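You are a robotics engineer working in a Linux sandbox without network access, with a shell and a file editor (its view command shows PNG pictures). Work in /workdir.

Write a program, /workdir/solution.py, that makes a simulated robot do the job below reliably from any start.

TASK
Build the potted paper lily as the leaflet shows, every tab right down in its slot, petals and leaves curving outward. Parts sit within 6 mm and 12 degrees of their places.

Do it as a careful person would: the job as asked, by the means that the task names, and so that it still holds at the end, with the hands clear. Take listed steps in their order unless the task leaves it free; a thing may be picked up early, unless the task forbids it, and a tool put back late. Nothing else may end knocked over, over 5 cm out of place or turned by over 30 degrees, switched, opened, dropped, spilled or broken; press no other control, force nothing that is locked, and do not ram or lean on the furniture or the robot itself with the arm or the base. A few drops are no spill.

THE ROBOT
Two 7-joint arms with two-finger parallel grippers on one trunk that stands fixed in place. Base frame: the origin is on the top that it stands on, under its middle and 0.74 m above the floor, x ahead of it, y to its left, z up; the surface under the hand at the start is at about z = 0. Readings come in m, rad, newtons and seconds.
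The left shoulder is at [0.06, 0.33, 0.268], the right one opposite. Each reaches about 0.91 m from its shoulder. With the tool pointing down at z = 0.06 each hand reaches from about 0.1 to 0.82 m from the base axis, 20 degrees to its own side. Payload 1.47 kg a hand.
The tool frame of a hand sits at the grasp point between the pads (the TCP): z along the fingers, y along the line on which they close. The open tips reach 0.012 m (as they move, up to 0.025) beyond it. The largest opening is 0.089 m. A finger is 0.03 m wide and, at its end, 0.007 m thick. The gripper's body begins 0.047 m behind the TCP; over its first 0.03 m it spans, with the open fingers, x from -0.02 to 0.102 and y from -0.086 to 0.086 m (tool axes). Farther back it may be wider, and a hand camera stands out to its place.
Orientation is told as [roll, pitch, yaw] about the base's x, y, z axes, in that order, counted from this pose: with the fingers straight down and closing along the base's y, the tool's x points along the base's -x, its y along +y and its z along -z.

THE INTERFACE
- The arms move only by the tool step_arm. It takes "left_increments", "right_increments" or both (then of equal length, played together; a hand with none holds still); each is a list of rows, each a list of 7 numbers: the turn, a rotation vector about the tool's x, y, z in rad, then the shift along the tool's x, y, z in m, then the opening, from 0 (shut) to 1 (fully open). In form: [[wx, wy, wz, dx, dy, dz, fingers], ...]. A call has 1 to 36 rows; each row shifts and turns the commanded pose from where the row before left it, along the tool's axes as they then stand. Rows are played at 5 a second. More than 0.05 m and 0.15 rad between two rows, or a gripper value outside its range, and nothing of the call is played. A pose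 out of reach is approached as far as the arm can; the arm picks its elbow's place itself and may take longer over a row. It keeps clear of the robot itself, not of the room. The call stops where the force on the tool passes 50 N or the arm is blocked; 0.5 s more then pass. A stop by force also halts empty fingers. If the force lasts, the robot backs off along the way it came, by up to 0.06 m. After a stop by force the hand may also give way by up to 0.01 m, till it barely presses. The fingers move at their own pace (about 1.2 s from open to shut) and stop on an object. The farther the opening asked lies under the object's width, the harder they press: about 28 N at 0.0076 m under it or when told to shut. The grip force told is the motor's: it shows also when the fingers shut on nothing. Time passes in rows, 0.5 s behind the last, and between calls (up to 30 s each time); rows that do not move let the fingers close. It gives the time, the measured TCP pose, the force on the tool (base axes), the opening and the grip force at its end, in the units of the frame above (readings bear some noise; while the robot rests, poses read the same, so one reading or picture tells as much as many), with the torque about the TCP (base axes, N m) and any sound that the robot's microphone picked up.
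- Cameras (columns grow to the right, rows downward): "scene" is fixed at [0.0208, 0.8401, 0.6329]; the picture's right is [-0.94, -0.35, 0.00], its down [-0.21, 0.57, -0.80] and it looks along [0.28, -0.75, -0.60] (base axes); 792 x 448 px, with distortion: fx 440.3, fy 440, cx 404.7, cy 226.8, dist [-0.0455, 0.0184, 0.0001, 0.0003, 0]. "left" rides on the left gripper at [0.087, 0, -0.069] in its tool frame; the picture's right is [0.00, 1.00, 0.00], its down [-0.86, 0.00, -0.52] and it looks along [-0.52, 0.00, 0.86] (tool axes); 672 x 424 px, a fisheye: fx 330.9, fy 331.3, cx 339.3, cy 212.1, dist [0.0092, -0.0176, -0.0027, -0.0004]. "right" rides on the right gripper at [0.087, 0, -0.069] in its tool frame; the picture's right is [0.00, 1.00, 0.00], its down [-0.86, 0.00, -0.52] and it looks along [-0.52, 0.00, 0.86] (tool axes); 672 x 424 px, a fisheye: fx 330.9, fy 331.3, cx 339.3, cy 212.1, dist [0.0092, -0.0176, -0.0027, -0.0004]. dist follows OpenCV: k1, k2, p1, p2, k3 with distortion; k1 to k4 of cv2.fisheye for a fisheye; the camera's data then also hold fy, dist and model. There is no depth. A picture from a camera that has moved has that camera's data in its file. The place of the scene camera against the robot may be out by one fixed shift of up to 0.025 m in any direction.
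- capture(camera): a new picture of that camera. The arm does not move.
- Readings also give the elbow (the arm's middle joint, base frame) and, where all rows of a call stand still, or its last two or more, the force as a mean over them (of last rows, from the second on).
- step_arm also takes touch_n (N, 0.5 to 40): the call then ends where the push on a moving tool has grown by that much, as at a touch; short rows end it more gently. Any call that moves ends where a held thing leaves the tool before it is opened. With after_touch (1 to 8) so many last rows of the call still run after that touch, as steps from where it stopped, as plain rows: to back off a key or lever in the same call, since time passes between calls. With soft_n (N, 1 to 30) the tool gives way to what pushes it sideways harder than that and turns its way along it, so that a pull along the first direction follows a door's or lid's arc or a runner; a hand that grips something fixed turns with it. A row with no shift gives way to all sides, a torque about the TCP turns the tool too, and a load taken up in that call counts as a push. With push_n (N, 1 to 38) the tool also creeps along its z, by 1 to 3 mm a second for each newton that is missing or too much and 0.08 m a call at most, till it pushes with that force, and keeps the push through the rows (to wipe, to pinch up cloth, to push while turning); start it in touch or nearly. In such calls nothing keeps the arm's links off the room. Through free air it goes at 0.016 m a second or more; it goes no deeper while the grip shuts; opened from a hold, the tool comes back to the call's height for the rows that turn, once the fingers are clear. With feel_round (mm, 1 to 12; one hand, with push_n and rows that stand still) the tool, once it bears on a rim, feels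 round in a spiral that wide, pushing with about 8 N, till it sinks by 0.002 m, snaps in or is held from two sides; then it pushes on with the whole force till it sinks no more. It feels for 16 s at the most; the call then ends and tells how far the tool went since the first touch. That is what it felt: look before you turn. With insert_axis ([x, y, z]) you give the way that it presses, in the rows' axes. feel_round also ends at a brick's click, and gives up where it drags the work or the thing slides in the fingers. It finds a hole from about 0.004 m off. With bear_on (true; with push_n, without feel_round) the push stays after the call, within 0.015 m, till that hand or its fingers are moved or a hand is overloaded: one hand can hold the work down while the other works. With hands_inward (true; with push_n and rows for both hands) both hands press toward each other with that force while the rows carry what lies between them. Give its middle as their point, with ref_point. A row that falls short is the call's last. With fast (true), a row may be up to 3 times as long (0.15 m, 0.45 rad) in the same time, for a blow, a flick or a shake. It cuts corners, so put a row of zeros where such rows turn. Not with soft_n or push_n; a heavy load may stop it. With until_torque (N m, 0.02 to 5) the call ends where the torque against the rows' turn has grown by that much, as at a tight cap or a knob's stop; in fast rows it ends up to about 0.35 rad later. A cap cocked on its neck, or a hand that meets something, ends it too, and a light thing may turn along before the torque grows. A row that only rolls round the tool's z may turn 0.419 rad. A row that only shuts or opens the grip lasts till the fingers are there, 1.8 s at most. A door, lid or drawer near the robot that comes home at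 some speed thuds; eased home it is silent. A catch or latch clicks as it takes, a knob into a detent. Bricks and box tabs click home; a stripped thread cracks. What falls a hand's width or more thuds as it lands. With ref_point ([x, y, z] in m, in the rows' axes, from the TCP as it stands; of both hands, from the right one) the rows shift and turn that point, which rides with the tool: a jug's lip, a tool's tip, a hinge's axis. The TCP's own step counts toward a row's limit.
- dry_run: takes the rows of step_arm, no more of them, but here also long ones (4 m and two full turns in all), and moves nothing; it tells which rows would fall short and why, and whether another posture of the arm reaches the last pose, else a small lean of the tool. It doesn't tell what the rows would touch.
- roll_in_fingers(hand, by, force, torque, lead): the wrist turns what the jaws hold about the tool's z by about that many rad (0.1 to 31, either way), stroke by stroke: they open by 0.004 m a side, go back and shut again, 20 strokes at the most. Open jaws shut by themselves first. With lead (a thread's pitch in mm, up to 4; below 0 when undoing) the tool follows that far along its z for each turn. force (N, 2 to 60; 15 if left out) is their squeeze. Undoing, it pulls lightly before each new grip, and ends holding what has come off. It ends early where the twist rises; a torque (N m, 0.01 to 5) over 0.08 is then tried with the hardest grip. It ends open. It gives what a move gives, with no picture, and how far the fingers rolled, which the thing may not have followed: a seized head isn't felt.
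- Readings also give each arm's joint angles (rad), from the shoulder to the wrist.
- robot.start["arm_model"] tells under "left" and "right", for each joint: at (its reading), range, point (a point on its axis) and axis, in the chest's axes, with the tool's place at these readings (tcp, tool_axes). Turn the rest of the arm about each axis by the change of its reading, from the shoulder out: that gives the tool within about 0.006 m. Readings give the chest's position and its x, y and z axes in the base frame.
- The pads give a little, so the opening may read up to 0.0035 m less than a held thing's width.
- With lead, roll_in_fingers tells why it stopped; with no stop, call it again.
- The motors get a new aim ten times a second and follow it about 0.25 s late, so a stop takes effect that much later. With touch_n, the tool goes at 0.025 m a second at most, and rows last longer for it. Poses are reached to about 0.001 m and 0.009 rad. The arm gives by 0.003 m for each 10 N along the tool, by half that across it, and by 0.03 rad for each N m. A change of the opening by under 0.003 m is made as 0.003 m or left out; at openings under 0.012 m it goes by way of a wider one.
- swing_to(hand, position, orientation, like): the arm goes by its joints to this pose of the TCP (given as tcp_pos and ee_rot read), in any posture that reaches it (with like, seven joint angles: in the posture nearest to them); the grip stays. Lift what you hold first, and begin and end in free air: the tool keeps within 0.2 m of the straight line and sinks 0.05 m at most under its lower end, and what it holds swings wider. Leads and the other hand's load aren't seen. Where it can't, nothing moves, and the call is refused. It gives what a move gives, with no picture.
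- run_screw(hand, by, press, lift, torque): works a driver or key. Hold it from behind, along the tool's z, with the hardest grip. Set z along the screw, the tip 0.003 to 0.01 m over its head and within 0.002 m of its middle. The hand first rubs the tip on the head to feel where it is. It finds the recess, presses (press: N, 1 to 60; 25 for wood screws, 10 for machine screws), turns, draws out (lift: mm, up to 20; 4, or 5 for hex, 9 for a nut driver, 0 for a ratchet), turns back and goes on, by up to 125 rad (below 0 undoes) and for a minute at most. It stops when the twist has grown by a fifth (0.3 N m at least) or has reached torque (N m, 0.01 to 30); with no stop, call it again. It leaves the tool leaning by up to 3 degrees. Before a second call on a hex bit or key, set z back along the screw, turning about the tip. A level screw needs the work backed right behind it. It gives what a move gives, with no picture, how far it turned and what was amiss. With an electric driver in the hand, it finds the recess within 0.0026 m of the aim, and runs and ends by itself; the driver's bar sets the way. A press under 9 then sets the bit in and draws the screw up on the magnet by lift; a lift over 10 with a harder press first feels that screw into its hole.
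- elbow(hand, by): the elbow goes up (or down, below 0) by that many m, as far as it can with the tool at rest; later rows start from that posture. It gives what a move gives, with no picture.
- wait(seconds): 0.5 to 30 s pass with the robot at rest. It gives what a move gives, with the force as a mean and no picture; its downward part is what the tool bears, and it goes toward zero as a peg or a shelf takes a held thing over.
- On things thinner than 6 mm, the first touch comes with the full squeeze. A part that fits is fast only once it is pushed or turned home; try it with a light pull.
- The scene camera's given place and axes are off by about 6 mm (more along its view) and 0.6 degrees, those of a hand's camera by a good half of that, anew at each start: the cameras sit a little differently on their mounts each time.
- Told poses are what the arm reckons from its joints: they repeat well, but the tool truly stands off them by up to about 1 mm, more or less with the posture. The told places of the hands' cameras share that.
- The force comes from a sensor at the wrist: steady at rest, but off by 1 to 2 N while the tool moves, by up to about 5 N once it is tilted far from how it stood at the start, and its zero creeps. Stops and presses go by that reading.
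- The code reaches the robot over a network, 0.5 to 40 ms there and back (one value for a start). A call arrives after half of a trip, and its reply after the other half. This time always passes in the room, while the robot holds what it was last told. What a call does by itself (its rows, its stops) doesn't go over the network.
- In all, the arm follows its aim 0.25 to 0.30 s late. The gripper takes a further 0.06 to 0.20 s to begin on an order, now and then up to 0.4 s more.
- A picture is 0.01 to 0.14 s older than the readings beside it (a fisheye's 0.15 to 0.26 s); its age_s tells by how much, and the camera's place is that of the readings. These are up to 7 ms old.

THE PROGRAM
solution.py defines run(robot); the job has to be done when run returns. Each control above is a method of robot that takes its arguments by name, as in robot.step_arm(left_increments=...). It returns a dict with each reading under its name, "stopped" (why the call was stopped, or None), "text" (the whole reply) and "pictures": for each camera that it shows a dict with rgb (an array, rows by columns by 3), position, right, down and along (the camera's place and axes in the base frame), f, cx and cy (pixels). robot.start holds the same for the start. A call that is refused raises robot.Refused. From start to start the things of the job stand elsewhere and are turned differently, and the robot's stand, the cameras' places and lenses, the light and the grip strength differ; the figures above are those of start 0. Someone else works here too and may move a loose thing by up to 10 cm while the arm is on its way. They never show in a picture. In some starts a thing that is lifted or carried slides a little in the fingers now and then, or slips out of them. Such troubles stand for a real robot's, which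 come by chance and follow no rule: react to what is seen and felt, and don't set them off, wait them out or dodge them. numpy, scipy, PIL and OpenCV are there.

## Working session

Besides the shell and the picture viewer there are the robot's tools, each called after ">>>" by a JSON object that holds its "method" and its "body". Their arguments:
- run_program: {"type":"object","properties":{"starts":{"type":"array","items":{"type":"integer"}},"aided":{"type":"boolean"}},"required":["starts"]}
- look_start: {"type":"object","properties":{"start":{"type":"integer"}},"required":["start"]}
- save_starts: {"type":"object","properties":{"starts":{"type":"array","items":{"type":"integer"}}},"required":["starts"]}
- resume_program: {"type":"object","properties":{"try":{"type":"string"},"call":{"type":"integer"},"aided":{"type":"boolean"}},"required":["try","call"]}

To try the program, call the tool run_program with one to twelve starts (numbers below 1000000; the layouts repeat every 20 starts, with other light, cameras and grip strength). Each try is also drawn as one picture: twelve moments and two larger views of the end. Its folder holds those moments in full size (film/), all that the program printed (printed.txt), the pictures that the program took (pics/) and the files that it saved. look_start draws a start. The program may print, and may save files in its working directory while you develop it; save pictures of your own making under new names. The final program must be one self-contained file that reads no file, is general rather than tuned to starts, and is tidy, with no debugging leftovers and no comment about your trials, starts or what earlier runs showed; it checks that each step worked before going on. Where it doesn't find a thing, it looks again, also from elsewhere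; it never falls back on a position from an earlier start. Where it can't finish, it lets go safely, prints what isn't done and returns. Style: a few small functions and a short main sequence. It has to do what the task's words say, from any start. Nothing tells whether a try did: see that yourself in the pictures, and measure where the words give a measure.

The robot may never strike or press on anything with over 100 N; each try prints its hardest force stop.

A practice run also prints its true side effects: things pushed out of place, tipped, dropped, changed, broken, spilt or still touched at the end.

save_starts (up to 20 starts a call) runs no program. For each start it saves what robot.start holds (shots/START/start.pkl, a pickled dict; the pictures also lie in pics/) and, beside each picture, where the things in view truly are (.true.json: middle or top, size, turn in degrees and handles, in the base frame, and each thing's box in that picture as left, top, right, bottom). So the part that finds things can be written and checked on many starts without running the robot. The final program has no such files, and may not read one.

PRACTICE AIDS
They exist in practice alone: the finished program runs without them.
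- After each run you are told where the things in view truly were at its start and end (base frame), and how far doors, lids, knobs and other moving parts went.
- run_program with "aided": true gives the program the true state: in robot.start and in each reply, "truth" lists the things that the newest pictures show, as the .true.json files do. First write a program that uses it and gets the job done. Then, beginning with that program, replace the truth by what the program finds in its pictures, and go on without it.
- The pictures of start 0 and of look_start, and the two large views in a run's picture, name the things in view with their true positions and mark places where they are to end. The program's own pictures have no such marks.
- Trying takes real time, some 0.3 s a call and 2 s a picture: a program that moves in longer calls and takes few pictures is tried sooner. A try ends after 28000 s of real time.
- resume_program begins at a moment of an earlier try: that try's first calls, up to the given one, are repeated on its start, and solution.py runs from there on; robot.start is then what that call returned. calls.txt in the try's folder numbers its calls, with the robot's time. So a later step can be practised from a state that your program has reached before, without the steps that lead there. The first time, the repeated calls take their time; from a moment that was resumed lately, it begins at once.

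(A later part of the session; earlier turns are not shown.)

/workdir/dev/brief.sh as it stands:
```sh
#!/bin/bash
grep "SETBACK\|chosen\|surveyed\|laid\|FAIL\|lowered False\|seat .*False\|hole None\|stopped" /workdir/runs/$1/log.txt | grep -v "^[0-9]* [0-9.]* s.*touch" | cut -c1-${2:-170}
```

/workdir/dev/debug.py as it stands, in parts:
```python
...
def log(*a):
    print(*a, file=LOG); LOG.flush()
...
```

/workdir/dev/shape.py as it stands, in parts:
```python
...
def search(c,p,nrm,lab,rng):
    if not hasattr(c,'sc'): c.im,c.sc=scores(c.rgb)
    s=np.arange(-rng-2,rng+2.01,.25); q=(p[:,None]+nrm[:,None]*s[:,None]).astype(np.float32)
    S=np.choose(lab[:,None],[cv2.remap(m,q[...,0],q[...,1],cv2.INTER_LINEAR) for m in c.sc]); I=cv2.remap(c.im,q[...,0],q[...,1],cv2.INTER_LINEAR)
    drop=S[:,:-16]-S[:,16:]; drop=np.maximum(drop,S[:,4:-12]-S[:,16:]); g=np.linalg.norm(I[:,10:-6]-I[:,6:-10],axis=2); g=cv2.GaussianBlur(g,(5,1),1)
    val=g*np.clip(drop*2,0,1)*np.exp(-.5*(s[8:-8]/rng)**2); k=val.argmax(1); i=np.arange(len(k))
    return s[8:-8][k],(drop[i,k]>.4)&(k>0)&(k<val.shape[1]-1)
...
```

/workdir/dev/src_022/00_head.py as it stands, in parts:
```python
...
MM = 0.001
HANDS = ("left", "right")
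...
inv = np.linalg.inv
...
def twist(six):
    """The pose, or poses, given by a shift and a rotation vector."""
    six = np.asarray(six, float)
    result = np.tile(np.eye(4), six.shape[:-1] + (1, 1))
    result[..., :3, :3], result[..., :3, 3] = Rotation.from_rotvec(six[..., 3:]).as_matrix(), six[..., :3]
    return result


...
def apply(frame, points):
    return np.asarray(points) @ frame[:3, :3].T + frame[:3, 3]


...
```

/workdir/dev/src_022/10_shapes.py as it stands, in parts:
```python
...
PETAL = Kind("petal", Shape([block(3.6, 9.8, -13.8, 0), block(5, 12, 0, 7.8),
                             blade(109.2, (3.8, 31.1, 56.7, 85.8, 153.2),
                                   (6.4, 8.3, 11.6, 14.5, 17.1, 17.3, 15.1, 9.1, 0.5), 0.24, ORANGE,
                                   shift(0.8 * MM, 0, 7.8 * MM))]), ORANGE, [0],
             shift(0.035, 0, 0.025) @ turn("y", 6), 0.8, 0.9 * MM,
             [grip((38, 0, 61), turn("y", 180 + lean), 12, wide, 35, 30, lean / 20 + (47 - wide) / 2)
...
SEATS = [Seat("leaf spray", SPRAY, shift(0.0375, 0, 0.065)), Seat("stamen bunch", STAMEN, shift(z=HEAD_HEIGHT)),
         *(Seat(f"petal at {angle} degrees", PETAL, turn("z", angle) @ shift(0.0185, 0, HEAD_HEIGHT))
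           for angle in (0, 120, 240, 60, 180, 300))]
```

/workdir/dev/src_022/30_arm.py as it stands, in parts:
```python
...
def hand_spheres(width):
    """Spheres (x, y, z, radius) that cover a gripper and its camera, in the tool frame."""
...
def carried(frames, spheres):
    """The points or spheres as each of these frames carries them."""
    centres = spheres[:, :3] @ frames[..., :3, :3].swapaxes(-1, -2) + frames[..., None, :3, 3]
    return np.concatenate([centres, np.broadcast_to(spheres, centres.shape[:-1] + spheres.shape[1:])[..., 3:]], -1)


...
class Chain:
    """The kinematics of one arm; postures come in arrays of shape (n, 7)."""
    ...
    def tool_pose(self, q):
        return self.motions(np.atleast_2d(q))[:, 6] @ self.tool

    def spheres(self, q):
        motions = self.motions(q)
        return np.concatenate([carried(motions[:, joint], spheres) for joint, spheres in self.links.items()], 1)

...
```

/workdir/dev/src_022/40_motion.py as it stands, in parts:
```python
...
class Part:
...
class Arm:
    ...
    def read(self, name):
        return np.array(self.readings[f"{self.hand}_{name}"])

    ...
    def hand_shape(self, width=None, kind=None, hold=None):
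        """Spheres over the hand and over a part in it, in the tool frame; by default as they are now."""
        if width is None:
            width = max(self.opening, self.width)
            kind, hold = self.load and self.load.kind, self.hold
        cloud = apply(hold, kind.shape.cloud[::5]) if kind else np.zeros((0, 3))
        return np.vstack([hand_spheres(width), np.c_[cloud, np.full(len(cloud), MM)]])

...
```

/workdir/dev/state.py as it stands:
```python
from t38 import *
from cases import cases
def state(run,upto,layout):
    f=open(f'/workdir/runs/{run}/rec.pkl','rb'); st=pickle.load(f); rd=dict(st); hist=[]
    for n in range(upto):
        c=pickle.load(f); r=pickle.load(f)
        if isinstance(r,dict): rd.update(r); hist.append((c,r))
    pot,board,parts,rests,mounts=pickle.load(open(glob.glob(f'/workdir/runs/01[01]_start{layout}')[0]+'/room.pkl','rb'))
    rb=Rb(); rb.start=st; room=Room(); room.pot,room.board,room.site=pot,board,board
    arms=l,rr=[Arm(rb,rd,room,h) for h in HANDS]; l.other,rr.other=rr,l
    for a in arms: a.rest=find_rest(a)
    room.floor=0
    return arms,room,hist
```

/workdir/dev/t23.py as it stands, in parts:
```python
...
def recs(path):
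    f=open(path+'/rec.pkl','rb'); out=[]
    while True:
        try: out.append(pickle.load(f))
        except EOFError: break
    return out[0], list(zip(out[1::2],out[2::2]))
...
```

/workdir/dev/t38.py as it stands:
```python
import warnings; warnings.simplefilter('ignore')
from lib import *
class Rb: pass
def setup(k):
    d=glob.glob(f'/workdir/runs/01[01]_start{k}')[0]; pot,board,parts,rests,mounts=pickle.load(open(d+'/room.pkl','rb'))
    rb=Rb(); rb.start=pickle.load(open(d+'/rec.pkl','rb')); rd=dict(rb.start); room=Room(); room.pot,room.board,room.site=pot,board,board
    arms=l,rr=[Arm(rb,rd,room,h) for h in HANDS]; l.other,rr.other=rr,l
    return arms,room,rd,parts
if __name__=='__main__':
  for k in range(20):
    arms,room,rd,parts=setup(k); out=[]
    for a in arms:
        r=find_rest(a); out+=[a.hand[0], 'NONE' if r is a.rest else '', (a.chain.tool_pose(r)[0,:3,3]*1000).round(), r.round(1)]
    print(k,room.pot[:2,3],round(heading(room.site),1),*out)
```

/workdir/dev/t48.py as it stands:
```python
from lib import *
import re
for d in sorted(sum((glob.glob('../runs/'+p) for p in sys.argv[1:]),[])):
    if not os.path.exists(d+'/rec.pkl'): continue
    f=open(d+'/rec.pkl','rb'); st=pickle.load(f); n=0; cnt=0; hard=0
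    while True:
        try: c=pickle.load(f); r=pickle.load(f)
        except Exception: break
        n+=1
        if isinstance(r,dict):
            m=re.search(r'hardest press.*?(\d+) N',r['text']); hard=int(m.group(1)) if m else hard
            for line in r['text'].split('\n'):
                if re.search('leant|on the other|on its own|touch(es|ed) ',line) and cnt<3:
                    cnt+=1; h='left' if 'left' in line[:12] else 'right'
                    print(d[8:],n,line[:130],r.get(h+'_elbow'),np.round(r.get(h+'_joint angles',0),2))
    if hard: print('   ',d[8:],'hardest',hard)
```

```bash
cd /workdir; dev/brief.sh 022_start703 170 | grep -v "^[0-9]" | head -90; cd dev; OMP_NUM_THREADS=1 python3 t48.py '022_*'
```

```text
surveyed 8 st[456 188  20] le[410  -3  50] pe[211 246  19] pe[  98 -183   14] pe[291 -55  66] pe[291 406  65] pe[133   2  15] pe[202 566  12]
chosen leaf spray [ 0.41  -0.003  0.05 ] set left pick left final
chosen stamen bunch [0.456 0.188 0.02 ] set right pick right final
chosen petal at 0 degrees [0.202 0.566 0.012] set right pick left passing
!! SETBACK the right hand cannot get at the petal
chosen petal at 120 degrees [0.133 0.002 0.015] set left pick right passing
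chosen petal at 240 degrees [ 0.291 -0.055  0.066] set left pick left final
chosen petal at 60 degrees [ 0.098 -0.183  0.014] set right pick left passing
   lowered False [ 1.1  0.3 10.7]
   lowered False [ 1.8 -0.9 11.4]
chosen petal at 180 degrees [0.291 0.406 0.065] set left pick left final
   lowered False [ 0.1  2.5 12.5]
chosen petal at 300 degrees [0.211 0.246 0.019] set right pick left passing
!! SETBACK the right hand cannot get at the petal
   hole None
   lowered False [-3.5  0.7  8.3]
   hole None
   lowered False [-0.7  0.  14.7]
   hole None
   lowered False [-1.1 -0.3 11.8]
   hole None
   lowered False [-1.5 -0.  12.1]
   hole None
   lowered False [ 0.2  0.4 15. ]
!! SETBACK the right hand cannot set the petal at 300 degrees as it holds it
   laid petal [ 0.434 -0.058  0.051]
surveyed 8 pe[ 457 -128   19]
chosen petal at 300 degrees [ 0.457 -0.128  0.019] set left pick right passing
   hole None
   lowered False [-0.7 -0.4  6.8]
   hole None
   lowered False [-2.2 -1.5 11. ]
!! SETBACK the left hand cannot set the petal at 300 degrees as it holds it
   laid petal [ 0.338 -0.038  0.067]
surveyed 8 pe[338 -38  67]
chosen petal at 300 degrees [ 0.338 -0.038  0.067] set left pick left final
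!! SETBACK the petal is not where it should be
   refit 76 close_in petal [0.1  0.14] [0.16 0.26] [0.18 0.06] truth [ 37.7  33.4  23.4 -73. ] moved [-0. -0.  0.] [-0. -0. -0.] FAIL
surveyed 8 pe[309 -61  21]
chosen petal at 300 degrees [ 0.309 -0.061  0.021] set right pick right final
!! SETBACK the right hand cannot get at the petal
surveyed 8 pe[309 -61  21]
chosen petal at 300 degrees [ 0.309 -0.061  0.021] set left pick left final
!! SETBACK the left hand cannot get at the petal
surveyed 8 pe[309 -61  21]
chosen petal at 300 degrees [ 0.309 -0.061  0.021] set right pick left passing
!! SETBACK the left hand cannot get at the petal
surveyed 8 pe[309 -61  21]
chosen petal at 300 degrees [ 0.309 -0.061  0.021] set left pick right passing
!! SETBACK the right hand cannot get at the petal
surveyed 8 pe[309 -61  21]
chosen petal at 300 degrees [ 0.309 -0.061  0.021] set right pick right final
!! SETBACK the right hand cannot get at the petal
surveyed 8 pe[309 -61  21]
chosen petal at 300 degrees [ 0.309 -0.061  0.021] set left pick left final
!! SETBACK the left hand cannot get at the petal
surveyed 8 pe[309 -61  21]
chosen petal at 300 degrees [ 0.309 -0.061  0.021] set right pick left passing
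!! SETBACK the left hand cannot get at the petal
surveyed 8 pe[309 -61  21]
chosen petal at 300 degrees [ 0.309 -0.061  0.021] set left pick right passing
   hole None
   lowered False [-1.3 -1.  12.8]
   hole None
   lowered False [-2.8 -0.8 11.6]
   hole None
   lowered False [-1.  -0.4 12.6]
   hole None
   lowered False [-2.   1.8 12.7]
   hole None
   lowered False [-1.5 -1.5 15.1]
   hole None
   lowered False [-1.1 -1.2 12. ]
   hole None
   lowered False [-1.2 -1.1 12.8]
   hole None
   lowered False [-0.3 -1.1 13.8]
   hole None
   lowered False [-1.9 -1.3 11.9]
!! SETBACK the left hand cannot set the petal at 300 degrees as it holds it
   laid petal [ 0.147 -0.135  0.037]
surveyed 8 pe[  94 -111   11]
chosen petal at 300 degrees [ 0.094 -0.111  0.011] set right pick left passing
!! SETBACK the left arm cannot get there
!! SETBACK the left arm cannot get there
   laid petal [0.182 0.012 0.034]
surveyed 8 pe[182   1  12]
chosen petal at 300 degrees [0.182 0.001 0.012] set right pick left passing
   hole None
   lowered False [-2.6 -0.9 11.3]
```

View /workdir/runs/022_start742/film.png

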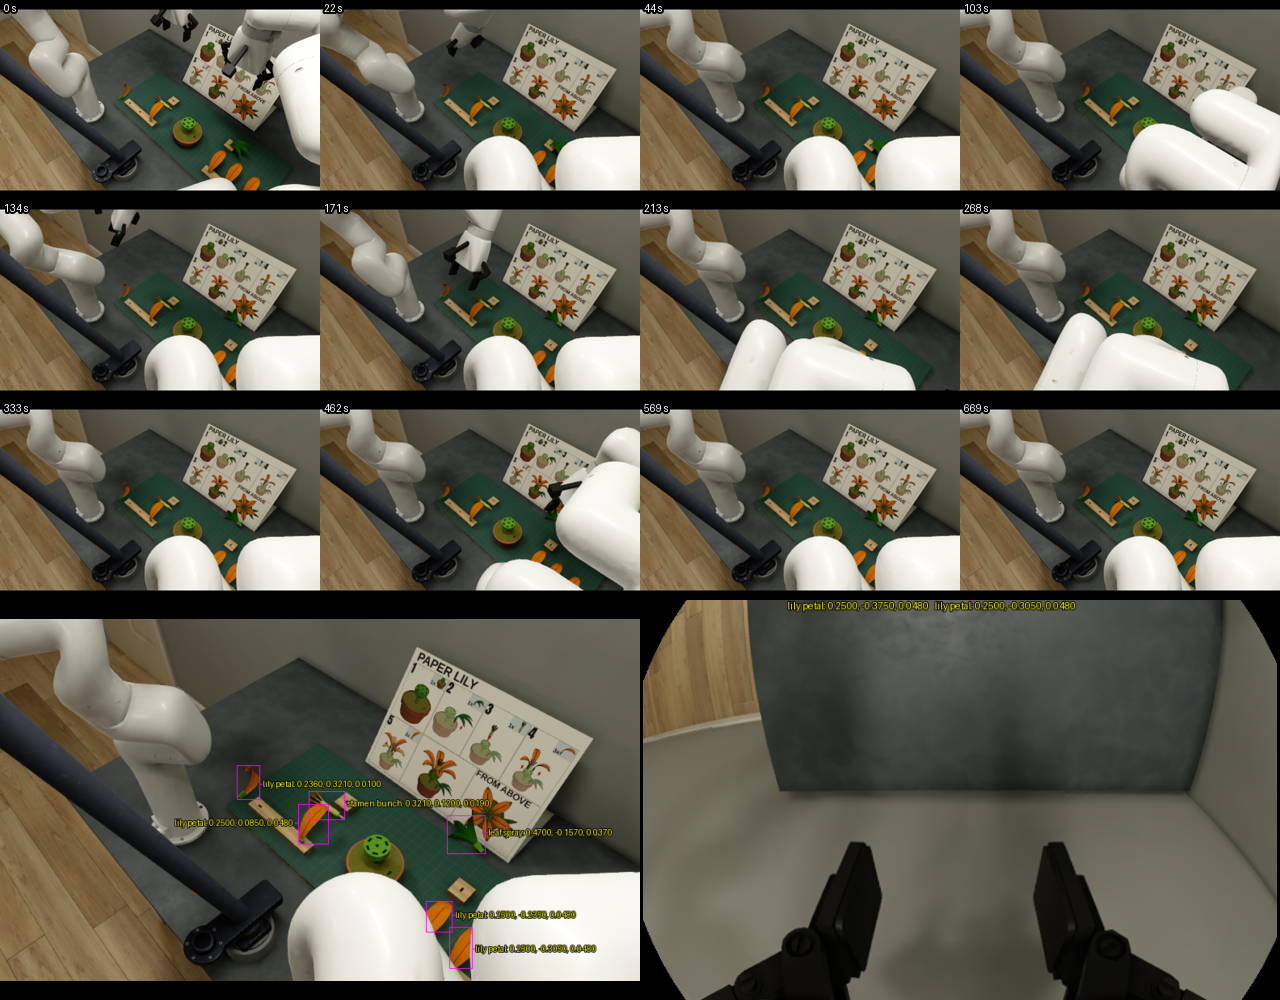

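```bash
cd /workdir/dev; cat > t62.py <<'P'
from t23 import recs,sys,np
s,R=recs('../runs/'+sys.argv[1]); last=None; rd=dict(s)
for i,((name,kw),r) in enumerate(R):
    if isinstance(r,str): continue
    rd.update(r)
    if name!='capture': continue
    for t in r.get('truth',[]):
        if 'pot' in t['name']:
            c=(tuple(t['centre'][:2]),t['yaw'])
            if c!=last: print(i+1,rd['clock'],c); last=c
P
python3 t62.py 022_start703; grep -n "board\|seat \|chosen" ../runs/022_start703/log.txt | head -40 | cut -c1-150
```

```text
022_start703 579 953.1 lily pot [0.315 0.166 0.065] 0
022_start703 727 1178.7 lily petal [ 0.456 -0.127  0.041] 145
022_start703 839 1351.8 lily petal [ 0.315 -0.058  0.041] 127
022_start703 1292 2043.8 lily petal [ 0.096 -0.11   0.032] 145
022_start703 1333 2128.5 lily petal [ 0.182 -0.001  0.032] 145
022_start703 1663 2623.5 lily petal [ 0.353 -0.052  0.017] 77
../runs/022_start703 POT [ 2.  9. 13.]
5 6.6 ((0.315, 0.175), -90.0)
579 953.1 ((0.315, 0.166), -77.0)
633 1036.1 ((0.314, 0.166), -80.0)
696 1122.8 ((0.314, 0.167), -80.0)
1199 1908.7 ((0.314, 0.167), -81.0)
1231 1951.2 ((0.314, 0.168), -81.0)
1517 2403.7 ((0.313, 0.168), -81.0)
1575 2487.2 ((0.314, 0.168), -81.0)
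40:   board [0.    0.056]
42:chosen leaf spray [ 0.41  -0.003  0.05 ] set left pick left final
94:   refit 3 check_seat leaf spray [0.95 0.98] truth [ 0.5 -0.8 -0.6 -0.8] moved [-1.4 -0.   5. ] [0.1 3.3 0.2] 
95:   seat leaf spray [-0.3  0.4 -1.1] [0.3 3.2 0.2] True
96:chosen stamen bunch [0.456 0.188 0.02 ] set right pick right final
156:   refit 11 check_seat stamen bunch [0.82 0.91] [0.84 0.9 ] [0.82 0.91] truth [0.2 0.1 0.3 0.1] moved [-0.2 -0.4  0.7] [-0.2  0.1  0. ] 
157:   seat stamen bunch [-0.2  0.1  0.8] [  0.    0.2 135.2] True
158:chosen petal at 0 degrees [0.202 0.566 0.012] set right pick left passing
245:   refit 19 check_seat petal [0.89 0.97] truth [ 0.6 -0.   0.8  0.4] moved [-0.1  0.3  1.5] [0.1 4.3 0.2] 
246:   seat petal at 0 degrees [0.4 0.7 1.5] [0.2 4.4 0. ] True
247:chosen petal at 120 degrees [0.133 0.002 0.015] set left pick right passing
321:   refit 28 check_seat petal [0.97 0.94] truth [-0.6 -0.8 -0.  -1. ] moved [-0.3 -0.2  0.5] [-0.6  2.9 -0.5] 
322:   seat petal at 120 degrees [ 1.2  0.5 -0.2] [-0.5  3.  -0.5] True
323:chosen petal at 240 degrees [ 0.291 -0.055  0.066] set left pick left final
380:   refit 34 check_seat petal [0.56 0.96] [0.58 0.95] [0.56 0.96] truth [-0.7 -1.4 -3.   2.3] moved [-1.7  0.3 -2.4] [1.1 6.5 1.7] 
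381:   seat petal at 240 degrees [ 0.4  1.4 -1. ] [1.3 6.2 1.8] True
382:chosen petal at 60 degrees [ 0.098 -0.183  0.014] set right pick left passing
495:   refit 44 check_seat petal [0.91 0.94] truth [-0.9  0.2  0.2  0.8] moved [-1.5 -0.1  1.4] [0.1 4.8 0. ] 
496:   seat petal at 60 degrees [-0.1  0.3  1.3] [ 0.   4.8 -0.1] True
497:chosen petal at 180 degrees [0.291 0.406 0.065] set left pick left final
564:   refit 50 check_seat petal [0.96 0.94] truth [ 0.9 -0.4  0.7  0.9] moved [ 0.5 -0.8  0.3] [-1.1 -0.3 -0.8] 
565:   seat petal at 180 degrees [-0.  -0.7  0.4] [-0.9 -0.1 -0.7] True
566:chosen petal at 300 degrees [0.211 0.246 0.019] set right pick left passing
763:   board [0.001 0.085]
765:chosen petal at 300 degrees [ 0.457 -0.128  0.019] set left pick right passing
877:   board [0. 0.]
879:chosen petal at 300 degrees [ 0.338 -0.038  0.067] set left pick left final
905:   board [0.001 0.007]
907:chosen petal at 300 degrees [ 0.309 -0.061  0.021] set right pick right final
921:   board [0.    0.128]
923:chosen petal at 300 degrees [ 0.309 -0.061  0.021] set left pick left final
943:   board [0.    0.096]
945:chosen petal at 300 degrees [ 0.309 -0.061  0.021] set right pick left passing
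962:   board [0.001 0.101]
964:chosen petal at 300 degrees [ 0.309 -0.061  0.021] set left pick right passing
981:   board [0.    0.111]
983:chosen petal at 300 degrees [ 0.309 -0.061  0.021] set right pick right final
998:   board [0.001 0.02 ]
1000:chosen petal at 300 degrees [ 0.309 -0.061  0.021] set left pick left final
1016:   board [0.    0.075]
```

```bash
cd /workdir; sed -n 545,600p runs/022_start703/log.txt | cut -c1-200; cd dev; python3 - <<'P'
import sys; sys.argv=['x']
from t23 import recs,np
s,R=recs('../runs/022_start703')
for i in range(555,582):
    (name,kw),r=R[i]
    if name=='capture': print(i+1,[(t['name'][-5:],t['centre'],t['yaw']) for t in r['truth'] if 'pot' in t['name'] or 'board' in t['name']])
    elif isinstance(r,dict) and r.get('sound'): print(i+1,r['sound'])
P
```

```text
531 860.7 step_ l [315.6 228.5 204.5] q [ 0.33 -0.62  0.09  2.65 -0.01  1.18 -1.2 ] F [-0.36, 0.27, 0.37] w 0.034 10.2   
532 862.0 step_ l [315.3 228.4 203.6] q [ 0.33 -0.62  0.09  2.65 -0.01  1.17 -1.2 ] F [-0.42, 0.24, 0.37] w 0.034 9.9   
533 863.4 step_ l [315.4 228.3 203.6] q [ 0.33 -0.62  0.09  2.65 -0.01  1.17 -1.2 ] F [-0.46, 0.19, 0.37] w 0.034 10.1   
534 864.8 step_ l [316.  228.4 201.2] q [ 0.33 -0.62  0.09  2.66 -0.01  1.16 -1.2 ] F [-0.32, 0.22, 0.44] w 0.034 9.7   
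535 866.1 step_ l [315.6 228.1 200.2] q [ 0.33 -0.62  0.09  2.66 -0.01  1.16 -1.2 ] F [-0.37, 0.12, 0.36] w 0.034 9.9   
536 867.5 step_ l [315.6 228.4 198.3] q [ 0.33 -0.61  0.09  2.66 -0.01  1.15 -1.2 ] F [-0.32, 0.24, 0.43] w 0.034 9.5   
537 868.9 step_ l [315.6 228.3 197.2] q [ 0.33 -0.61  0.09  2.66 -0.01  1.15 -1.2 ] F [-0.36, 0.28, 0.46] w 0.034 9.9   
538 870.2 step_ l [315.8 228.4 195.1] q [ 0.33 -0.61  0.09  2.67 -0.01  1.14 -1.2 ] F [-0.31, 0.2, 0.46] w 0.034 9.8   
539 871.6 step_ l [315.8 228.4 194.1] q [ 0.33 -0.61  0.09  2.67 -0.01  1.14 -1.2 ] F [-0.25, 0.35, 0.65] w 0.034 10.0   
540 873.0 step_ l [315.9 228.5 194. ] q [ 0.33 -0.61  0.09  2.67 -0.01  1.14 -1.2 ] F [-0.63, 1.02, 2.43] w 0.0345 10.3   
541 874.3 step_ l [315.9 228.5 194. ] q [ 0.33 -0.61  0.09  2.67 -0.01  1.14 -1.2 ] F [-0.59, 1.38, 3.08] w 0.0345 10.1   
   lowered True [0.4 0.1 0.1]
542 875.3 step_ l [315.8 228.5 192.7] q [ 0.33 -0.61  0.09  2.67 -0.01  1.13 -1.2 ] F [-0.24, 0.62, 1.11] w 0.0465 0.1   
543 877.2 step_ l [316.7 225.3 227.3] q [ 0.33 -0.63  0.09  2.59 -0.01  1.24 -1.2 ] F [-0.2, 0.3, 0.1] w 0.0465 0.0   
545 capture left
546 880.7 swing l [361.5 420.1 308.1] q [-0.16 -0.55 -0.1   2.31 -0.06  1.4  -0.26] F [-0.5, 0.3, 0.4] w 0.0465 0.1 dq 0.006  
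547 882.6 swing l [240.1 620.9 380.9] q [-0.66 -0.46 -0.26  2.02 -0.11  1.57  0.68] F [-0.3, 0.2, 0.1] w 0.0465 0.1 dq 0.005  
548 885.4 swing l [333.8 226.9 237.1] q [ 0.04 -0.56 -0.02  2.57  0.47  1.3  -1.09] F [-0.2, 0.1, 0.0] w 0.0465 0.1 dq 0.022  
550 capture left
   refit 50 check_seat petal [0.96 0.94] truth [ 0.9 -0.4  0.7  0.9] moved [ 0.5 -0.8  0.3] [-1.1 -0.3 -0.8] 
   seat petal at 180 degrees [-0.  -0.7  0.4] [-0.9 -0.1 -0.7] True
chosen petal at 300 degrees [0.211 0.246 0.019] set right pick left passing
551 890.2 step_ l [334.  227.2 237.2] q [ 0.04 -0.56 -0.03  2.57  0.47  1.3  -1.09] F [-0.17, 0.21, 0.04] w 0.0175 0.0   
552 893.3 swing l [472.3  87.9 430.4] q [ 0.57 -0.58 -0.08  2.45  1.29  0.38 -0.22] F [0.2, -0.9, 0.3] w 0.0175 0.1 dq 0.006  
553 895.1 swing l [415.4 106.1 413.6] q [ 1.1  -0.6  -0.13  2.34  2.12 -0.55  0.64] F [0.4, -0.5, 0.5] w 0.0175 0.0 dq 0.019  
554 897.0 swing l [134.1 180.9 348.8] q [ 1.7  -0.62 -0.21  2.23  2.91 -1.5   1.56] F [0.2, 0.2, 0.5] w 0.0175 0.1 dq 0.036  
555 898.7 swing l [158.5 220.6  86.2] q [ 1.56 -0.46 -0.34  2.92  2.72 -0.66  1.6 ] F [-0.3, 0.4, 0.6] w 0.0175 0.1 dq 0.007  
557 capture left
558 901.0 step_ l [157.  190.8  98.5] q [ 1.6  -0.38 -0.33  2.82  2.78 -0.68  1.6 ] F [0.1, 0.4, 0.6] w 0.0175 0.1   
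560 capture left
561 903.2 step_ l [159.  220.5  86.2] q [ 1.55 -0.46 -0.34  2.92  2.73 -0.65  1.59] F [-0.3, 0.3, 0.3] w 0.0175 0.1   
   refit 52 close_in petal [0.82 0.9 ] [0.81 0.91] [0.83 0.9 ] truth [-1.8  1.4  1.1 -0.3] moved [ 1.9  2.4 -1.3] [ 0.  -0.4  0.2] 
562 905.4 step_ l [158.2 222.9  75. ] q [ 1.54 -0.42 -0.33  2.94  2.72 -0.6   1.6 ] F [-0.5, 0.2, 0.4] w 0.0175 0.1   
563 909.7 step_ l [163.2 222.3  28.9] q [ 1.51 -0.2  -0.31  2.96  2.66 -0.36  1.66] F [0.0, 0.2, 0.5] w 0.0175 0.0   
564 911.1 step_ l [163.2 222.4  28.9] q [ 1.51 -0.2  -0.31  2.96  2.66 -0.35  1.66] F [-0.16, 0.25, 0.52] w 0.0055 26.8   
   grasped left petal at [ 0. -1. -3.] w 0.0055
565 913.6 step_ l [163.2 222.4  47.8] q [ 1.52 -0.29 -0.33  2.95  2.69 -0.46  1.61] F [-0.4, 0.2, 0.3] w 0.0055 26.5   
566 914.4 step_ l [163.1 222.6  59.9] q [ 1.53 -0.35 -0.35  2.94  2.7  -0.52  1.6 ] F [0.1, 0.4, 0.2] w 0.0055 27.0   
567 933.9 swing l [ 88.6 192.5 191.4] q [ 1.69 -0.61 -0.03  2.7   2.97 -1.06  1.77] F [0.3, 0.4, 0.8] w 0.0055 27.2 dq 0.009  
568 935.5 swing l [316.5  69.9 289.8] q [ 1.53 -0.54 -0.37  2.4   2.42 -0.71  1.1 ] F [0.4, -0.6, 0.5] w 0.0055 27.0 dq 0.006  
569 swing_to REFUSED left [ 1.09 -0.14 -0.11  2.25  1.79 -0.05  1.25]
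570 936.7 swing l [396.2   0.  324.2] q [ 1.36 -0.35 -0.27  2.33  2.08 -0.39  1.2 ] F [0.6, -0.2, 1.1] w 0.0055 26.9 dq 0.043  
571 937.8 swing l [434.1 -74.3 313.8] q [ 1.14 -0.14 -0.16  2.25  1.78 -0.05  1.26] F [-0.1, -0.4, 0.1] w 0.0055 27.1 dq 0.049  
572 939.5 swing l [ 409.6 -132.3  157.9] q [0.64 0.26 0.16 2.1  1.16 0.61 1.4 ] F [0.3, -0.1, 0.1] w 0.0055 26.8 dq 0.014  
573 941.1 step_ r [ 330.4 -380.4  380.4] q [-0.08 -0.66 -0.07  2.18 -0.04  1.63 -1.7 ] F [-0.58, 0.19, -0.44] w 0.0465 0.0   
574 946.4 swing r [ 663.6 -247.8  468.5] q [ 0.21 -0.06 -0.    1.77 -0.46  0.7  -0.92] F [-1.3, 0.3, 0.0] w 0.0465 0.1 dq 0.051  
575 949.1 swing r [ 618.3 -355.   588.6] q [ 0.01 -0.31 -0.16  1.98 -1.54  0.02 -0.64] F [-3.1, 1.1, -0.2] w 0.0465 0.1 dq 0.013  
576 950.6 swing r [ 603.7 -219.   404.5] q [ 0.01 -0.01 -0.15  1.88 -2.01 -0.62 -0.38] F [-3.6, 1.1, -0.6] w 0.0465 0.1 dq 0.056  
577 952.1 swing r [ 449.6 -222.4  248. ] q [ 0.11  0.3  -0.24  1.78 -2.5  -1.27 -0.1 ] F [-1.1, 1.1, -0.9] w 0.0465 0.0 dq 0.006  
579 capture right
580 954.4 step_ r [ 458.8 -203.5  272.4] q [ 0.15  0.31 -0.23  1.68 -2.5  -1.32 -0.01] F [-1.9, 0.9, -1.2] w 0.0465 0.0   
582 capture right
583 956.6 step_ r [ 449.3 -222.8  247.3] q [ 0.11  0.3  -0.25  1.78 -2.5  -1.27 -0.1 ] F [-1.3, 0.8, -1.4] w 0.0465 0.0   
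   refit 54 close_in petal [0.16 0.43] [0.87 0.94] truth [-0.9 -0.6  3.8  3.3] moved [-1.1 -3.6  5. ] [76.  11.6 11. ] 
!! SETBACK the right hand cannot get at the petal
584 959.1 swing r [ 603.7 -219.3  403.4] q [ 0.08 -0.   -0.22  1.87 -2.03 -0.63 -0.36] F [-2.7, 1.6, -0.3] w 0.0465 0.0 dq 0.015  
557 [('y pot', [0.315, 0.175, 0.065], -90.0), ('board', [0.36, 0.175, 0.012], -90.0)]
560 [('y pot', [0.315, 0.175, 0.065], -90.0), ('board', [0.36, 0.175, 0.012], -90.0)]
579 [('y pot', [0.315, 0.166, 0.065], -77.0), ('board', [0.36, 0.175, 0.012], -90.0)]
582 [('y pot', [0.315, 0.166, 0.065], -77.0), ('board', [0.36, 0.175, 0.012], -90.0)]
```

```bash
cd /workdir/dev; cat > t63.py <<'P'
from state import *
def load(run):
    C=[]; f=open(f'/workdir/runs/{run}/refits.pkl','rb')
    while True:
        try: C.append(pickle.load(f))
        except EOFError: break
    return C
run='022_start703'
arms,room,hist=state(run,564,3); l,r=arms
c=[c for c in load(run) if c['n']<=564][-1]; room.pot=c['pot']
room.parts=[Part(s.kind,room.pot@s.frame,s) for s in SEATS[:7]]
fr=c['prior']@twist(np.r_[np.array([1.9,2.4,-1.3])*MM,0,0,0]); hold=inv(l.tool)@fr
hand=l.hand_shape(.0055,PETAL,hold); nh=len(hand_spheres(.0055))
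q0=l.posture; arms,_,hist=state(run,572,3)
for (name,kw),rep in hist[-7:]:
    q1=np.array(rep['left_joint angles']); Q=np.linspace(q0,q1,25); 
    H=carried(l.chain.tool_pose(Q),hand); L=l.chain.spheres(Q)
    def g(S): 
        d=np.minimum.reduce([p.kind.shape.tree.query(apply(inv(p.frame),S[...,:3].reshape(-1,3)))[0].reshape(S.shape[:-1]) for p in room.parts]+[np.hypot(S[...,0]-.315,S[...,1]-.175)-.056+np.maximum(S[...,2]-.07,0)*10])-S[...,3]
        i,j=np.unravel_index(d.argmin(),d.shape); return round(d.min()*1000),int(i),int(j),S[i,j].round(3)
    print(name,rep['clock'],'hand',g(H[:,:nh]),'part',g(H[:,nh:]),'links',g(L)); q0=q1
    print('    ',[x for x in rep['text'].split('\n') if not x.startswith(('left_','right_','chest','clock'))])
P
OMP_NUM_THREADS=1 python3 t63.py; ls ../runs/022_start703/ ../runs/022_start703/film | head -40
```

```text
step_arm 913.6 hand (25, 24, 88, array([0.185, 0.224, 0.166, 0.023])) part (56, 9, 55, array([0.224, 0.242, 0.02 , 0.001])) links (65, 0, 21, array([0.14 , 0.225, 0.238, 0.046]))
     ["left joints allow a turn about the tool's z of: [0.175, -1.92]"]
step_arm 914.4 hand (25, 14, 88, array([0.185, 0.225, 0.173, 0.023])) part (57, 0, 55, array([0.223, 0.242, 0.031, 0.001])) links (76, 0, 21, array([0.14 , 0.225, 0.257, 0.046]))
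     ["left joints allow a turn about the tool's z of: [0.175, -1.92]"]
swing_to 933.9 hand (25, 0, 88, array([0.185, 0.225, 0.178, 0.023])) part (55, 15, 82, array([0.185, 0.24 , 0.149, 0.001])) links (83, 0, 21, array([0.139, 0.225, 0.269, 0.046]))
     []
swing_to 935.5 hand (60, 20, 20, array([0.274, 0.081, 0.237, 0.   ])) part (19, 9, 109, array([0.233, 0.186, 0.199, 0.001])) links (156, 0, 0, array([0.075, 0.328, 0.268, 0.056]))
     []
swing_to 936.7 hand (77, 0, 20, array([0.323, 0.073, 0.26 , 0.   ])) part (84, 0, 0, array([0.32 , 0.06 , 0.264, 0.001])) links (157, 0, 0, array([0.075, 0.331, 0.268, 0.056]))
     []
swing_to 937.8 hand (88, 0, 92, array([0.308, 0.077, 0.295, 0.022])) part (174, 0, 25, array([ 0.405, -0.004,  0.308,  0.001])) links (159, 0, 0, array([0.075, 0.333, 0.268, 0.056]))
     []
swing_to 939.5 hand (102, 24, 92, array([ 0.414, -0.012,  0.15 ,  0.022])) part (216, 24, 3, array([ 0.405, -0.139,  0.137,  0.001])) links (71, 24, 18, array([0.345, 0.083, 0.304, 0.048]))
     []
../runs/022_start703/:
calls.txt
film
film.png
log.txt
pics
printed.txt
rec.pkl
refits.pkl
solution.py
tiles.png

../runs/022_start703/film:
00_0s.png
01_48s.png
02_148s.png
03_234s.png
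04_372s.png
05_701s.png
06_865s.png
07_1180s.png
08_1456s.png
09_1792s.png
10_2445s.png
11_2661s.png
```

```bash
cd /workdir/dev; cat > t64.py <<'P'
import glob,re,numpy as np,sys
for f in sorted(glob.glob('../runs/0[12][0-9]_*/log.txt')):
    if f[8:11]<'018': continue
    L=open(f).read().split('\n'); g=''
    for i,l in enumerate(L):
        if 'grasped' in l: g=l.strip()
        if 'chosen' in l: g=''
        m=re.search(r'refit \d+ (close_in|take_aim).*moved \[(.*?)\] \[(.*?)\]',l)
        if m and g:
            t=np.array(m.group(2).split(),float); a=np.array(m.group(3).split(),float)
            if np.linalg.norm(a)>14 or np.linalg.norm(t)>9: print(f[8:-8],i,m.group(1),t,a,g)
P
python3 t64.py; cat > t65.py <<'P'
from t38 import *
for d in sorted(glob.glob('../runs/0[12][0-9]_*')):
    if d[8:11]<'018' or not os.path.exists(d+'/rec.pkl'): continue
    f=open(d+'/rec.pkl','rb'); st=pickle.load(f); ch={h:Chain(st,h) for h in HANDS}; prev=dict(st); n=0
    while True:
        try: c=pickle.load(f); r=pickle.load(f)
        except Exception: break
        n+=1
        if not isinstance(r,dict) or c[0]=='capture': continue
        if c[0]=='swing_to' and r['stopped']:
            h=c[1]['hand']; Q=np.linspace(prev[h+'_joint angles'],c[1]['like'],400); P=ch[h].tool_pose(Q)[:,:3,3]; q=np.array(r[h+'_joint angles']); p=ch[h].tool_pose(q)[0,:3,3]
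            k=np.linalg.norm(P-p,axis=1).argmin(); print(d[8:],n,'frac %.2f'%(k/399),'off mm',((p-P[k])*1000).round(),'dq',(q-Q[k]).round(2),'len',np.abs(Q[-1]-Q[0]).max().round(2),r['stopped'][:50])
        prev.update(r)
P
OMP_NUM_THREADS=1 python3 t65.py
```

```text
018_start134 414 close_in [-1.2  0.5 -0.3] [11.   1.2 12.4] grasped left petal at [-0.  2. -2.] w 0.0055
018_start155 552 close_in [ 3.   0.7 -0.3] [ -6.9  -0.2 -12.3] grasped right petal at [ 0.  1. -3.] w 0.0055
018_start47 115 take_aim [-3.7 -0.3 18.6] [-0.3 16.5 -0.1] grasped right leaf spray at [54.  0. 12.] w 0.0725
019_start226 494 close_in [-1.7  1.1  0.7] [ -6.7   1.  -13.4] grasped left petal at [ 5.  1. 29.] w 0.0061
019_start272 460 close_in [ 1.7 -6.  11.1] [-6.5 -0.7 -0.6] grasped right petal at [0. 1. 2.] w 0.004
019_start272 591 close_in [ 0.9  2.  -1. ] [ -5.   -0.7 -13.1] grasped right petal at [ 0.  1. -3.] w 0.0055
019_start319 227 take_aim [ 1.   0.1 -1.2] [ -0.3   0.5 -60. ] grasped left stamen bunch at [ 2.  1. 27.] w 0.0133
020_start78 518 close_in [ 0.2 -2.1 -3.1] [18.2  0.4 -0.9] grasped right petal at [ 0.  2. -2.] w 0.0056
021_start384 179 take_aim [-1.   8.8  3.7] [9.3 1.7 1.6] grasped right petal at [38.  0. 51.] w 0.0344
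021_start426 183 close_in [-0.8 -0.3 -0.3] [ -7.2   0.8 -13.2] grasped left petal at [ 5.  1. 29.] w 0.006
021_start471 421 close_in [-0.  -2.   1.7] [ -8.2   2.6 -13. ] grasped right petal at [ 5.  1. 29.] w 0.0056
021_start493 699 close_in [ 1.2 -0.5 11.1] [ 4.5  0.3 -0.7] grasped right petal at [0. 1. 1.] w 0.0056
022_start678 55 take_aim [ 14.4   0.6 -26.3] [  0.1 -25.5  -1.4] grasped right leaf spray at [54.  0. 12.] w 0.0724
022_start703 120 take_aim [0.  1.3 1. ] [  0.6   1.  -56.8] grasped right stamen bunch at [ 2.  1. 27.] w 0.0135
022_start703 271 close_in [-1.1 -2.6  0.7] [ 8.8  2.4 11.6] grasped right petal at [ 0. -1. -3.] w 0.0055
022_start703 597 close_in [-1.1 -3.6  5. ] [76.  11.6 11. ] grasped left petal at [ 0. -1. -3.] w 0.0055
022_start703 650 take_aim [20.9  0.9 -7.2] [  1.2 -18.3   0.1] grasped right petal at [38.  0. 51.] w 0.0348
022_start703 825 take_aim [20.4 -1.8 -6.5] [ -1.1 -17.6   1.3] grasped left petal at [38.  0. 51.] w 0.0348
022_start703 1469 take_aim [-6.2  3.1  7.1] [3.7 7.  1.5] grasped right petal at [38.  0. 51.] w 0.0348
022_start732 248 close_in [-3.3 -2.4  1.9] [ -7.8   1.9 -12.5] grasped right petal at [ 5.  1. 29.] w 0.0057
022_start810 155 take_aim [-0.5 -0.9  1.3] [  0.4  -0.8 -57.9] grasped left stamen bunch at [ 2.  1. 28.] w 0.0129
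022_start836 549 close_in [-1.8 -0.7  0.7] [ -7.7   1.2 -12.7] grasped right petal at [ 5.  1. 29.] w 0.006
022_start836 613 take_aim [ 2.8 -9.9  1.6] [-12.2  -0.3  -3.7] grasped right petal at [36.  0. 51.] w 0.0344
018_start155 475 frac 1.00 off mm [0. 0. 0.] dq [-0.  0.  0. -0. -0. -0.  0.] len 0.44 stopped (right hand): the held thing left the tool
019_start272 282 frac 0.85 off mm [ 1.  1. -6.] dq [-0.07  0.02  0.06 -0.    0.02  0.02 -0.02] len 0.58 stopped (right hand): the arm was blocked; the com
019_start319 119 frac 0.68 off mm [ 2.  0. -0.] dq [ 0.01 -0.01 -0.02  0.01  0.   -0.02 -0.01] len 0.65 stopped (right hand): the held thing left the tool
020_start203 332 frac 0.52 off mm [ 1.  0. -0.] dq [-0.07 -0.05  0.17 -0.01 -0.14 -0.03  0.16] len 1.16 stopped (left hand): the held thing left the tool;
021_start340 227 frac 1.00 off mm [1. 0. 0.] dq [-0.02  0.    0.02 -0.    0.    0.   -0.01] len 0.37 stopped (left hand): the held thing left the tool;
021_start361 609 frac 0.00 off mm [-0. -0. -1.] dq [ 0.   -0.   -0.    0.01 -0.   -0.01  0.  ] len 0.57 stopped (right hand): the held thing left the tool
021_start361 689 frac 0.14 off mm [-0. -1.  1.] dq [-0.04  0.09  0.06 -0.2  -0.09  0.11  0.16] len 1.94 stopped (left hand): the held thing left the tool;
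021_start361 794 frac 0.95 off mm [ 1. -1.  1.] dq [-0.01 -0.02  0.01  0.01  0.   -0.01 -0.01] len 0.65 stopped (left hand): the held thing left the tool;
021_start384 514 frac 0.86 off mm [-1. -0.  4.] dq [ 0.02  0.   -0.03 -0.03  0.03  0.02 -0.02] len 0.61 stopped (right hand): the held thing left the tool
021_start405 403 frac 0.99 off mm [ 0. -0.  1.] dq [ 0.01  0.   -0.01 -0.    0.    0.    0.  ] len 1.51 stopped (left hand): the held thing left the tool;
021_start535 320 frac 0.64 off mm [-7.  6. -2.] dq [-0.03 -0.02  0.01  0.02  0.07 -0.   -0.06] len 0.66 stopped (right hand): the held thing left the tool
022_start742 73 frac 0.50 off mm [-1. -0. -0.] dq [ 0.15  0.03 -0.11 -0.    0.12  0.08 -0.14] len 0.6 stopped (right hand): the held thing left the tool
022_start810 113 frac 0.18 off mm [-1. -0. -1.] dq [-0.02 -0.04  0.03  0.07 -0.04 -0.1   0.04] len 1.55 stopped (right hand): the held thing left the tool
```

```bash
cd /workdir; sed -n 55,80p runs/022_start742/log.txt | cut -c1-170; echo; for r in 020 021 022; do echo $r $(grep -c "hole None" runs/${r}_*/log.txt | cut -d: -f2); done; grep -h "   hole \[" runs/02*/log.txt | tr -d '[]' | awk '{d=sqrt($2*$2+$3*$3); n++; if(d>2)a++; if(d>3)b++} END{print n,a,b}'; grep -h -B1 "hole None" runs/02[01]*/log.txt | grep refit | awk '{print $4}' | sort | uniq -c
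```

```text
64 113.6 step_ r [ 361.2 -280.8   54.5] q [ 0.08 -0.18  0.08  2.83  0.12  0.5  -1.53] F [0.31, -0.47, 0.28] w 0.0723 18.6   
   grasped right leaf spray at [54.  0. 12.] w 0.0723
65 116.1 step_ r [ 360.5 -280.2   72.1] q [ 0.08 -0.25  0.08  2.82  0.11  0.57 -1.52] F [0.3, -0.4, 0.3] w 0.0723 18.6   
66 116.8 step_ r [ 361.  -280.    84.6] q [ 0.08 -0.3   0.08  2.81  0.11  0.62 -1.52] F [0.5, -0.5, -0.2] w 0.0715 17.9   
67 118.0 swing r [ 359.4 -295.3  134.6] q [ 0.05 -0.45  0.02  2.76  0.1   0.83 -1.57] F [1.0, -0.7, 0.2] w 0.0715 18.3 dq 0.016  
68 119.0 swing r [ 265.8 -185.3  127.7] q [ 0.34 -0.74  0.25  2.96  0.33  0.88 -1.26] F [1.1, -0.7, -0.4] w 0.0707 16.0 dq 0.028  
70 capture right
   refit 2 take_aim leaf spray [0.97] truth [-0.3  0.8 -0.2  0.6] moved [ 1.8 -5.3  0.3] [-10.7  -5.7   1.2] 
71 123.1 swing r [ 461.3 -189.1  258.9] q [-0.04 -0.6   0.4   2.77 -0.9   0.22 -0.21] F [0.8, -1.1, 0.0] w 0.0707 16.1 dq 0.022  
72 swing_to REFUSED right [-0.41 -0.48  0.56  2.59 -2.1  -0.46  0.8 ]
73 124.3 swing r [ 467.8 -160.8  268.1] q [ 0.02 -0.55  0.33  2.72 -1.08  0.13 -0.1 ] F [0.2, -0.8, -0.5] w 0.0627 0.1 dq 0.421 stopped (right hand): the held thing left 
!! SETBACK the right arm stopped (right hand): the held thing left the tool; the commanded pose is now the measured one
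   laid leaf spray [ 0.472 -0.13   0.268]
74 125.9 swing r [ 481.1 -179.8  281.9] q [ 0.03 -0.54  0.3   2.69 -1.05  0.19 -0.17] F [0.6, -0.4, -0.4] w 0.0627 0.1 dq 0.022  
75 126.7 swing r [ 492.4 -216.2  264.7] q [-0.09 -0.5   0.32  2.69 -1.14  0.17 -0.06] F [0.9, -1.2, 0.3] w 0.0627 0.0 dq 0.013  
76 128.9 swing r [ 447.5 -542.1  362.6] q [-0.19 -0.51 -0.1   2.35 -0.7   0.89 -1.19] F [1.0, -0.9, -0.3] w 0.0627 0.1 dq 0.032  
77 130.9 swing r [ 239.9 -620.2  379.7] q [-0.33 -0.53 -0.49  2.03 -0.24  1.59 -2.33] F [0.4, 0.5, -1.0] w 0.0627 0.1 dq 0.020  
78 134.4 swing l [254.3 325.1 315.6] q [-0.5  -0.66  0.54  2.29  0.    1.88  2.48] F [-0.1, -0.1, -1.1] w 0.0888 0.0 dq 0.010  
80 capture left
81 137.1 swing l [274.8 200.3 315. ] q [ 0.22 -0.58  0.5   2.28 -0.15  1.69  2.19] F [0.8, -0.3, -2.3] w 0.0888 0.1 dq 0.004  
82 138.6 swing l [186.2  45.7 316.1] q [ 0.98 -0.49  0.44  2.27 -0.31  1.5   1.92] F [1.3, 0.0, -1.6] w 0.0888 0.1 dq 0.029  
84 capture left
85 141.4 swing l [384.2 303.3 350.8] q [ 0.12 -0.48  0.11  2.14 -0.2   1.53  1.28] F [0.3, -0.1, -1.2] w 0.0888 0.1 dq 0.020  
86 143.2 swing l [239.7 620.9 380.4] q [-0.69 -0.46 -0.24  2.03 -0.1   1.56  0.67] F [0.3, -0.4, -0.5] w 0.0888 0.0 dq 0.006  
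87 144.6 swing r [ 283.7 -600.1  382.1] q [-0.44 -0.3  -0.24  1.88 -0.25  1.72 -1.83] F [0.2, -0.7, -0.4] w 0.0627 0.0 dq 0.004  
88 146.0 swing r [ 222.  -515.1  316.2] q [-0.83 -0.87 -0.36  2.52  0.27  1.47 -1.62] F [0.6, -0.2, -0.6] w 0.0627 0.0 dq 0.019  

020 0 0 0 0 0 1 0 0
021 0 0 0 0 0 0 0 0 1 0 0 0
022 0 0 0 1 0 29 0 0 1 0 0 0
263 1 
      2 stamen
```

```bash
cd /workdir/dev; cat > t66.py <<'P'
import glob,re,numpy as np,sys,collections
N=collections.Counter(); 
for f in sorted(glob.glob('../runs/0[12][0-9]_*/log.txt')):
    if f[8:11]<'018': continue
    L=open(f).read().split('\n'); g={}; W={}
    for i,l in enumerate(L):
        m=re.search(r'grasped (\w)\w+ (.*) at \[(.*)\] w (.*)',l)
        if m: h=m.group(1); w=float(m.group(4)); g[h]=m.group(2)+(' edge' if w>.03 else ' blade' if abs(float(m.group(3).split()[2]))>20 and 'petal' in l else ' stem'); N[g[h]]+=1; W[h]=[]; t0=float([x for x in L[i-3:i] if x[0].isdigit()][-1].split()[1]); W[h+'t']=t0
        m=re.match(r'\d+ ([\d.]+) (swing|step_) (\w) .* w ([\d.]+) ([\d.]+)',l)
        if m and m.group(3) in W:
            h=m.group(3); W[h].append(round(float(m.group(4))*1000,1))
            if 'left the tool' in l: print(f[8:-8],l.split()[0],g[h],'after %.0fs'%(float(m.group(1))-W[h+'t']),W[h][-9:])
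print(N)
P
python3 t66.py; grep -h -A6 "grasped .* leaf" ../runs/02*/log.txt | grep -o "grasped\| w [0-9.]* [0-9.]*" | tr '\n' ' ' | sed 's/grasped/\n/g' | cut -c1-120 | head -40
```

```text
018_start155 438 petal stem after 2s [0.0]
018_start155 475 petal stem after 8s [5.5, 5.5, 0.0]
019_start319 119 stamen bunch stem after 5s [13.7, 13.7, 0.0]
020_start203 332 petal edge after 8s [34.3, 34.3, 30.1]
021_start340 175 petal blade after 15s [8.3, 8.3, 8.0, 8.0, 8.0, 8.0, 8.0, 0.0]
021_start340 227 petal stem after 6s [5.6, 5.6, 0.0]
021_start361 609 petal stem after 7s [5.5, 5.5, 0.0, 0.0]
021_start361 689 petal edge after 19s [34.0, 29.5]
021_start361 794 petal stem after 6s [5.5, 5.5, 0.0]
021_start384 514 petal edge after 10s [34.4, 34.4, 28.8]
021_start405 403 petal edge after 9s [34.1, 34.1, 34.1, 28.8]
021_start535 320 petal blade after 8s [7.2, 7.2, 6.8, 0.0]
022_start742 73 leaf spray edge after 11s [72.3, 71.5, 71.5, 70.7, 70.7, 62.7]
022_start810 113 stamen bunch stem after 5s [12.9, 12.9, 0.0]
022_start836 116 stamen bunch stem after 2s [0.0]
Counter({'petal edge': 290, 'petal stem': 112, 'petal blade': 78, 'stamen bunch stem': 59, 'leaf spray edge': 48})

  w 0.0725 18.0  w 0.0725 18.6  w 0.0725 18.6  w 0.0725 18.3 
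  w 0.0723 27.5  w 0.0723 27.4  w 0.0723 27.5  w 0.0723 27.5 
  w 0.0724 23.0  w 0.0724 23.3  w 0.0724 23.4 
  w 0.0725 27.8  w 0.0725 27.4  w 0.0725 27.5  w 0.0725 27.5 
  w 0.0724 26.8  w 0.0724 26.2  w 0.0724 26.3  w 0.0724 26.2  w 0.0724 26.3 
  w 0.0725 26.8  w 0.0725 27.3  w 0.0725 27.8  w 0.0725 27.2 
  w 0.0725 27.5  w 0.0725 27.8  w 0.0725 27.2  w 0.0725 27.5 
  w 0.0724 27.0  w 0.0724 27.3  w 0.0724 27.2  w 0.0724 27.5 
  w 0.0723 22.5  w 0.0723 22.6  w 0.0723 22.6 
  w 0.0725 27.1  w 0.0725 27.4  w 0.0725 27.3  w 0.0725 27.1 
  w 0.0725 27.4  w 0.0725 27.0  w 0.0725 27.5  w 0.0725 27.4 
  w 0.0725 26.9  w 0.0725 27.2  w 0.0725 27.5  w 0.0725 27.3 
  w 0.0725 21.4  w 0.0725 21.7  w 0.0725 22.3 
  w 0.0725 27.3  w 0.0725 27.3  w 0.0725 27.5  w 0.0725 27.6 
  w 0.0724 21.5  w 0.0724 21.6  w 0.0724 21.5  w 0.0724 21.3 
  w 0.0724 28.0  w 0.0724 27.1  w 0.0724 27.5  w 0.0724 27.8 
  w 0.0725 27.7  w 0.0725 27.4  w 0.0725 27.2  w 0.0725 27.4 
  w 0.0726 27.8  w 0.0726 27.0  w 0.0726 27.0  w 0.0726 27.4 
  w 0.0725 21.7  w 0.0725 21.5  w 0.0725 21.7  w 0.0725 21.9 
  w 0.0725 27.2  w 0.0725 27.8  w 0.0725 27.8  w 0.0725 27.5 
  w 0.0725 23.8  w 0.0725 24.2  w 0.0725 23.5  w 0.0725 23.5 
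  w 0.0724 27.4  w 0.0724 27.5  w 0.0724 27.3  w 0.0724 27.6 
  w 0.0724 27.6  w 0.0724 27.6  w 0.0724 27.1  w 0.0724 27.7 
  w 0.0724 21.9  w 0.0724 21.5  w 0.0724 21.7  w 0.0724 21.9 
  w 0.0723 26.9  w 0.0723 27.2  w 0.0723 27.8 
  w 0.0725 21.5  w 0.0725 21.4  w 0.0725 21.0 
  w 0.0723 20.7  w 0.0723 20.4  w 0.0723 20.7  w 0.0723 20.1 
  w 0.0723 18.6  w 0.0715 17.9  w 0.0715 18.3  w 0.0707 16.0 
  w 0.0725 27.5  w 0.0725 27.2  w 0.0725 27.5  w 0.0725 27.8 
  w 0.0724 22.0  w 0.0724 21.5  w 0.0724 21.4  w 0.0724 21.7 
  w 0.0725 21.7  w 0.0725 22.0  w 0.0725 21.1  w 0.0725 21.7 
  w 0.0724 20.9  w 0.0724 21.1  w 0.0724 20.5  w 0.0724 20.8 
```

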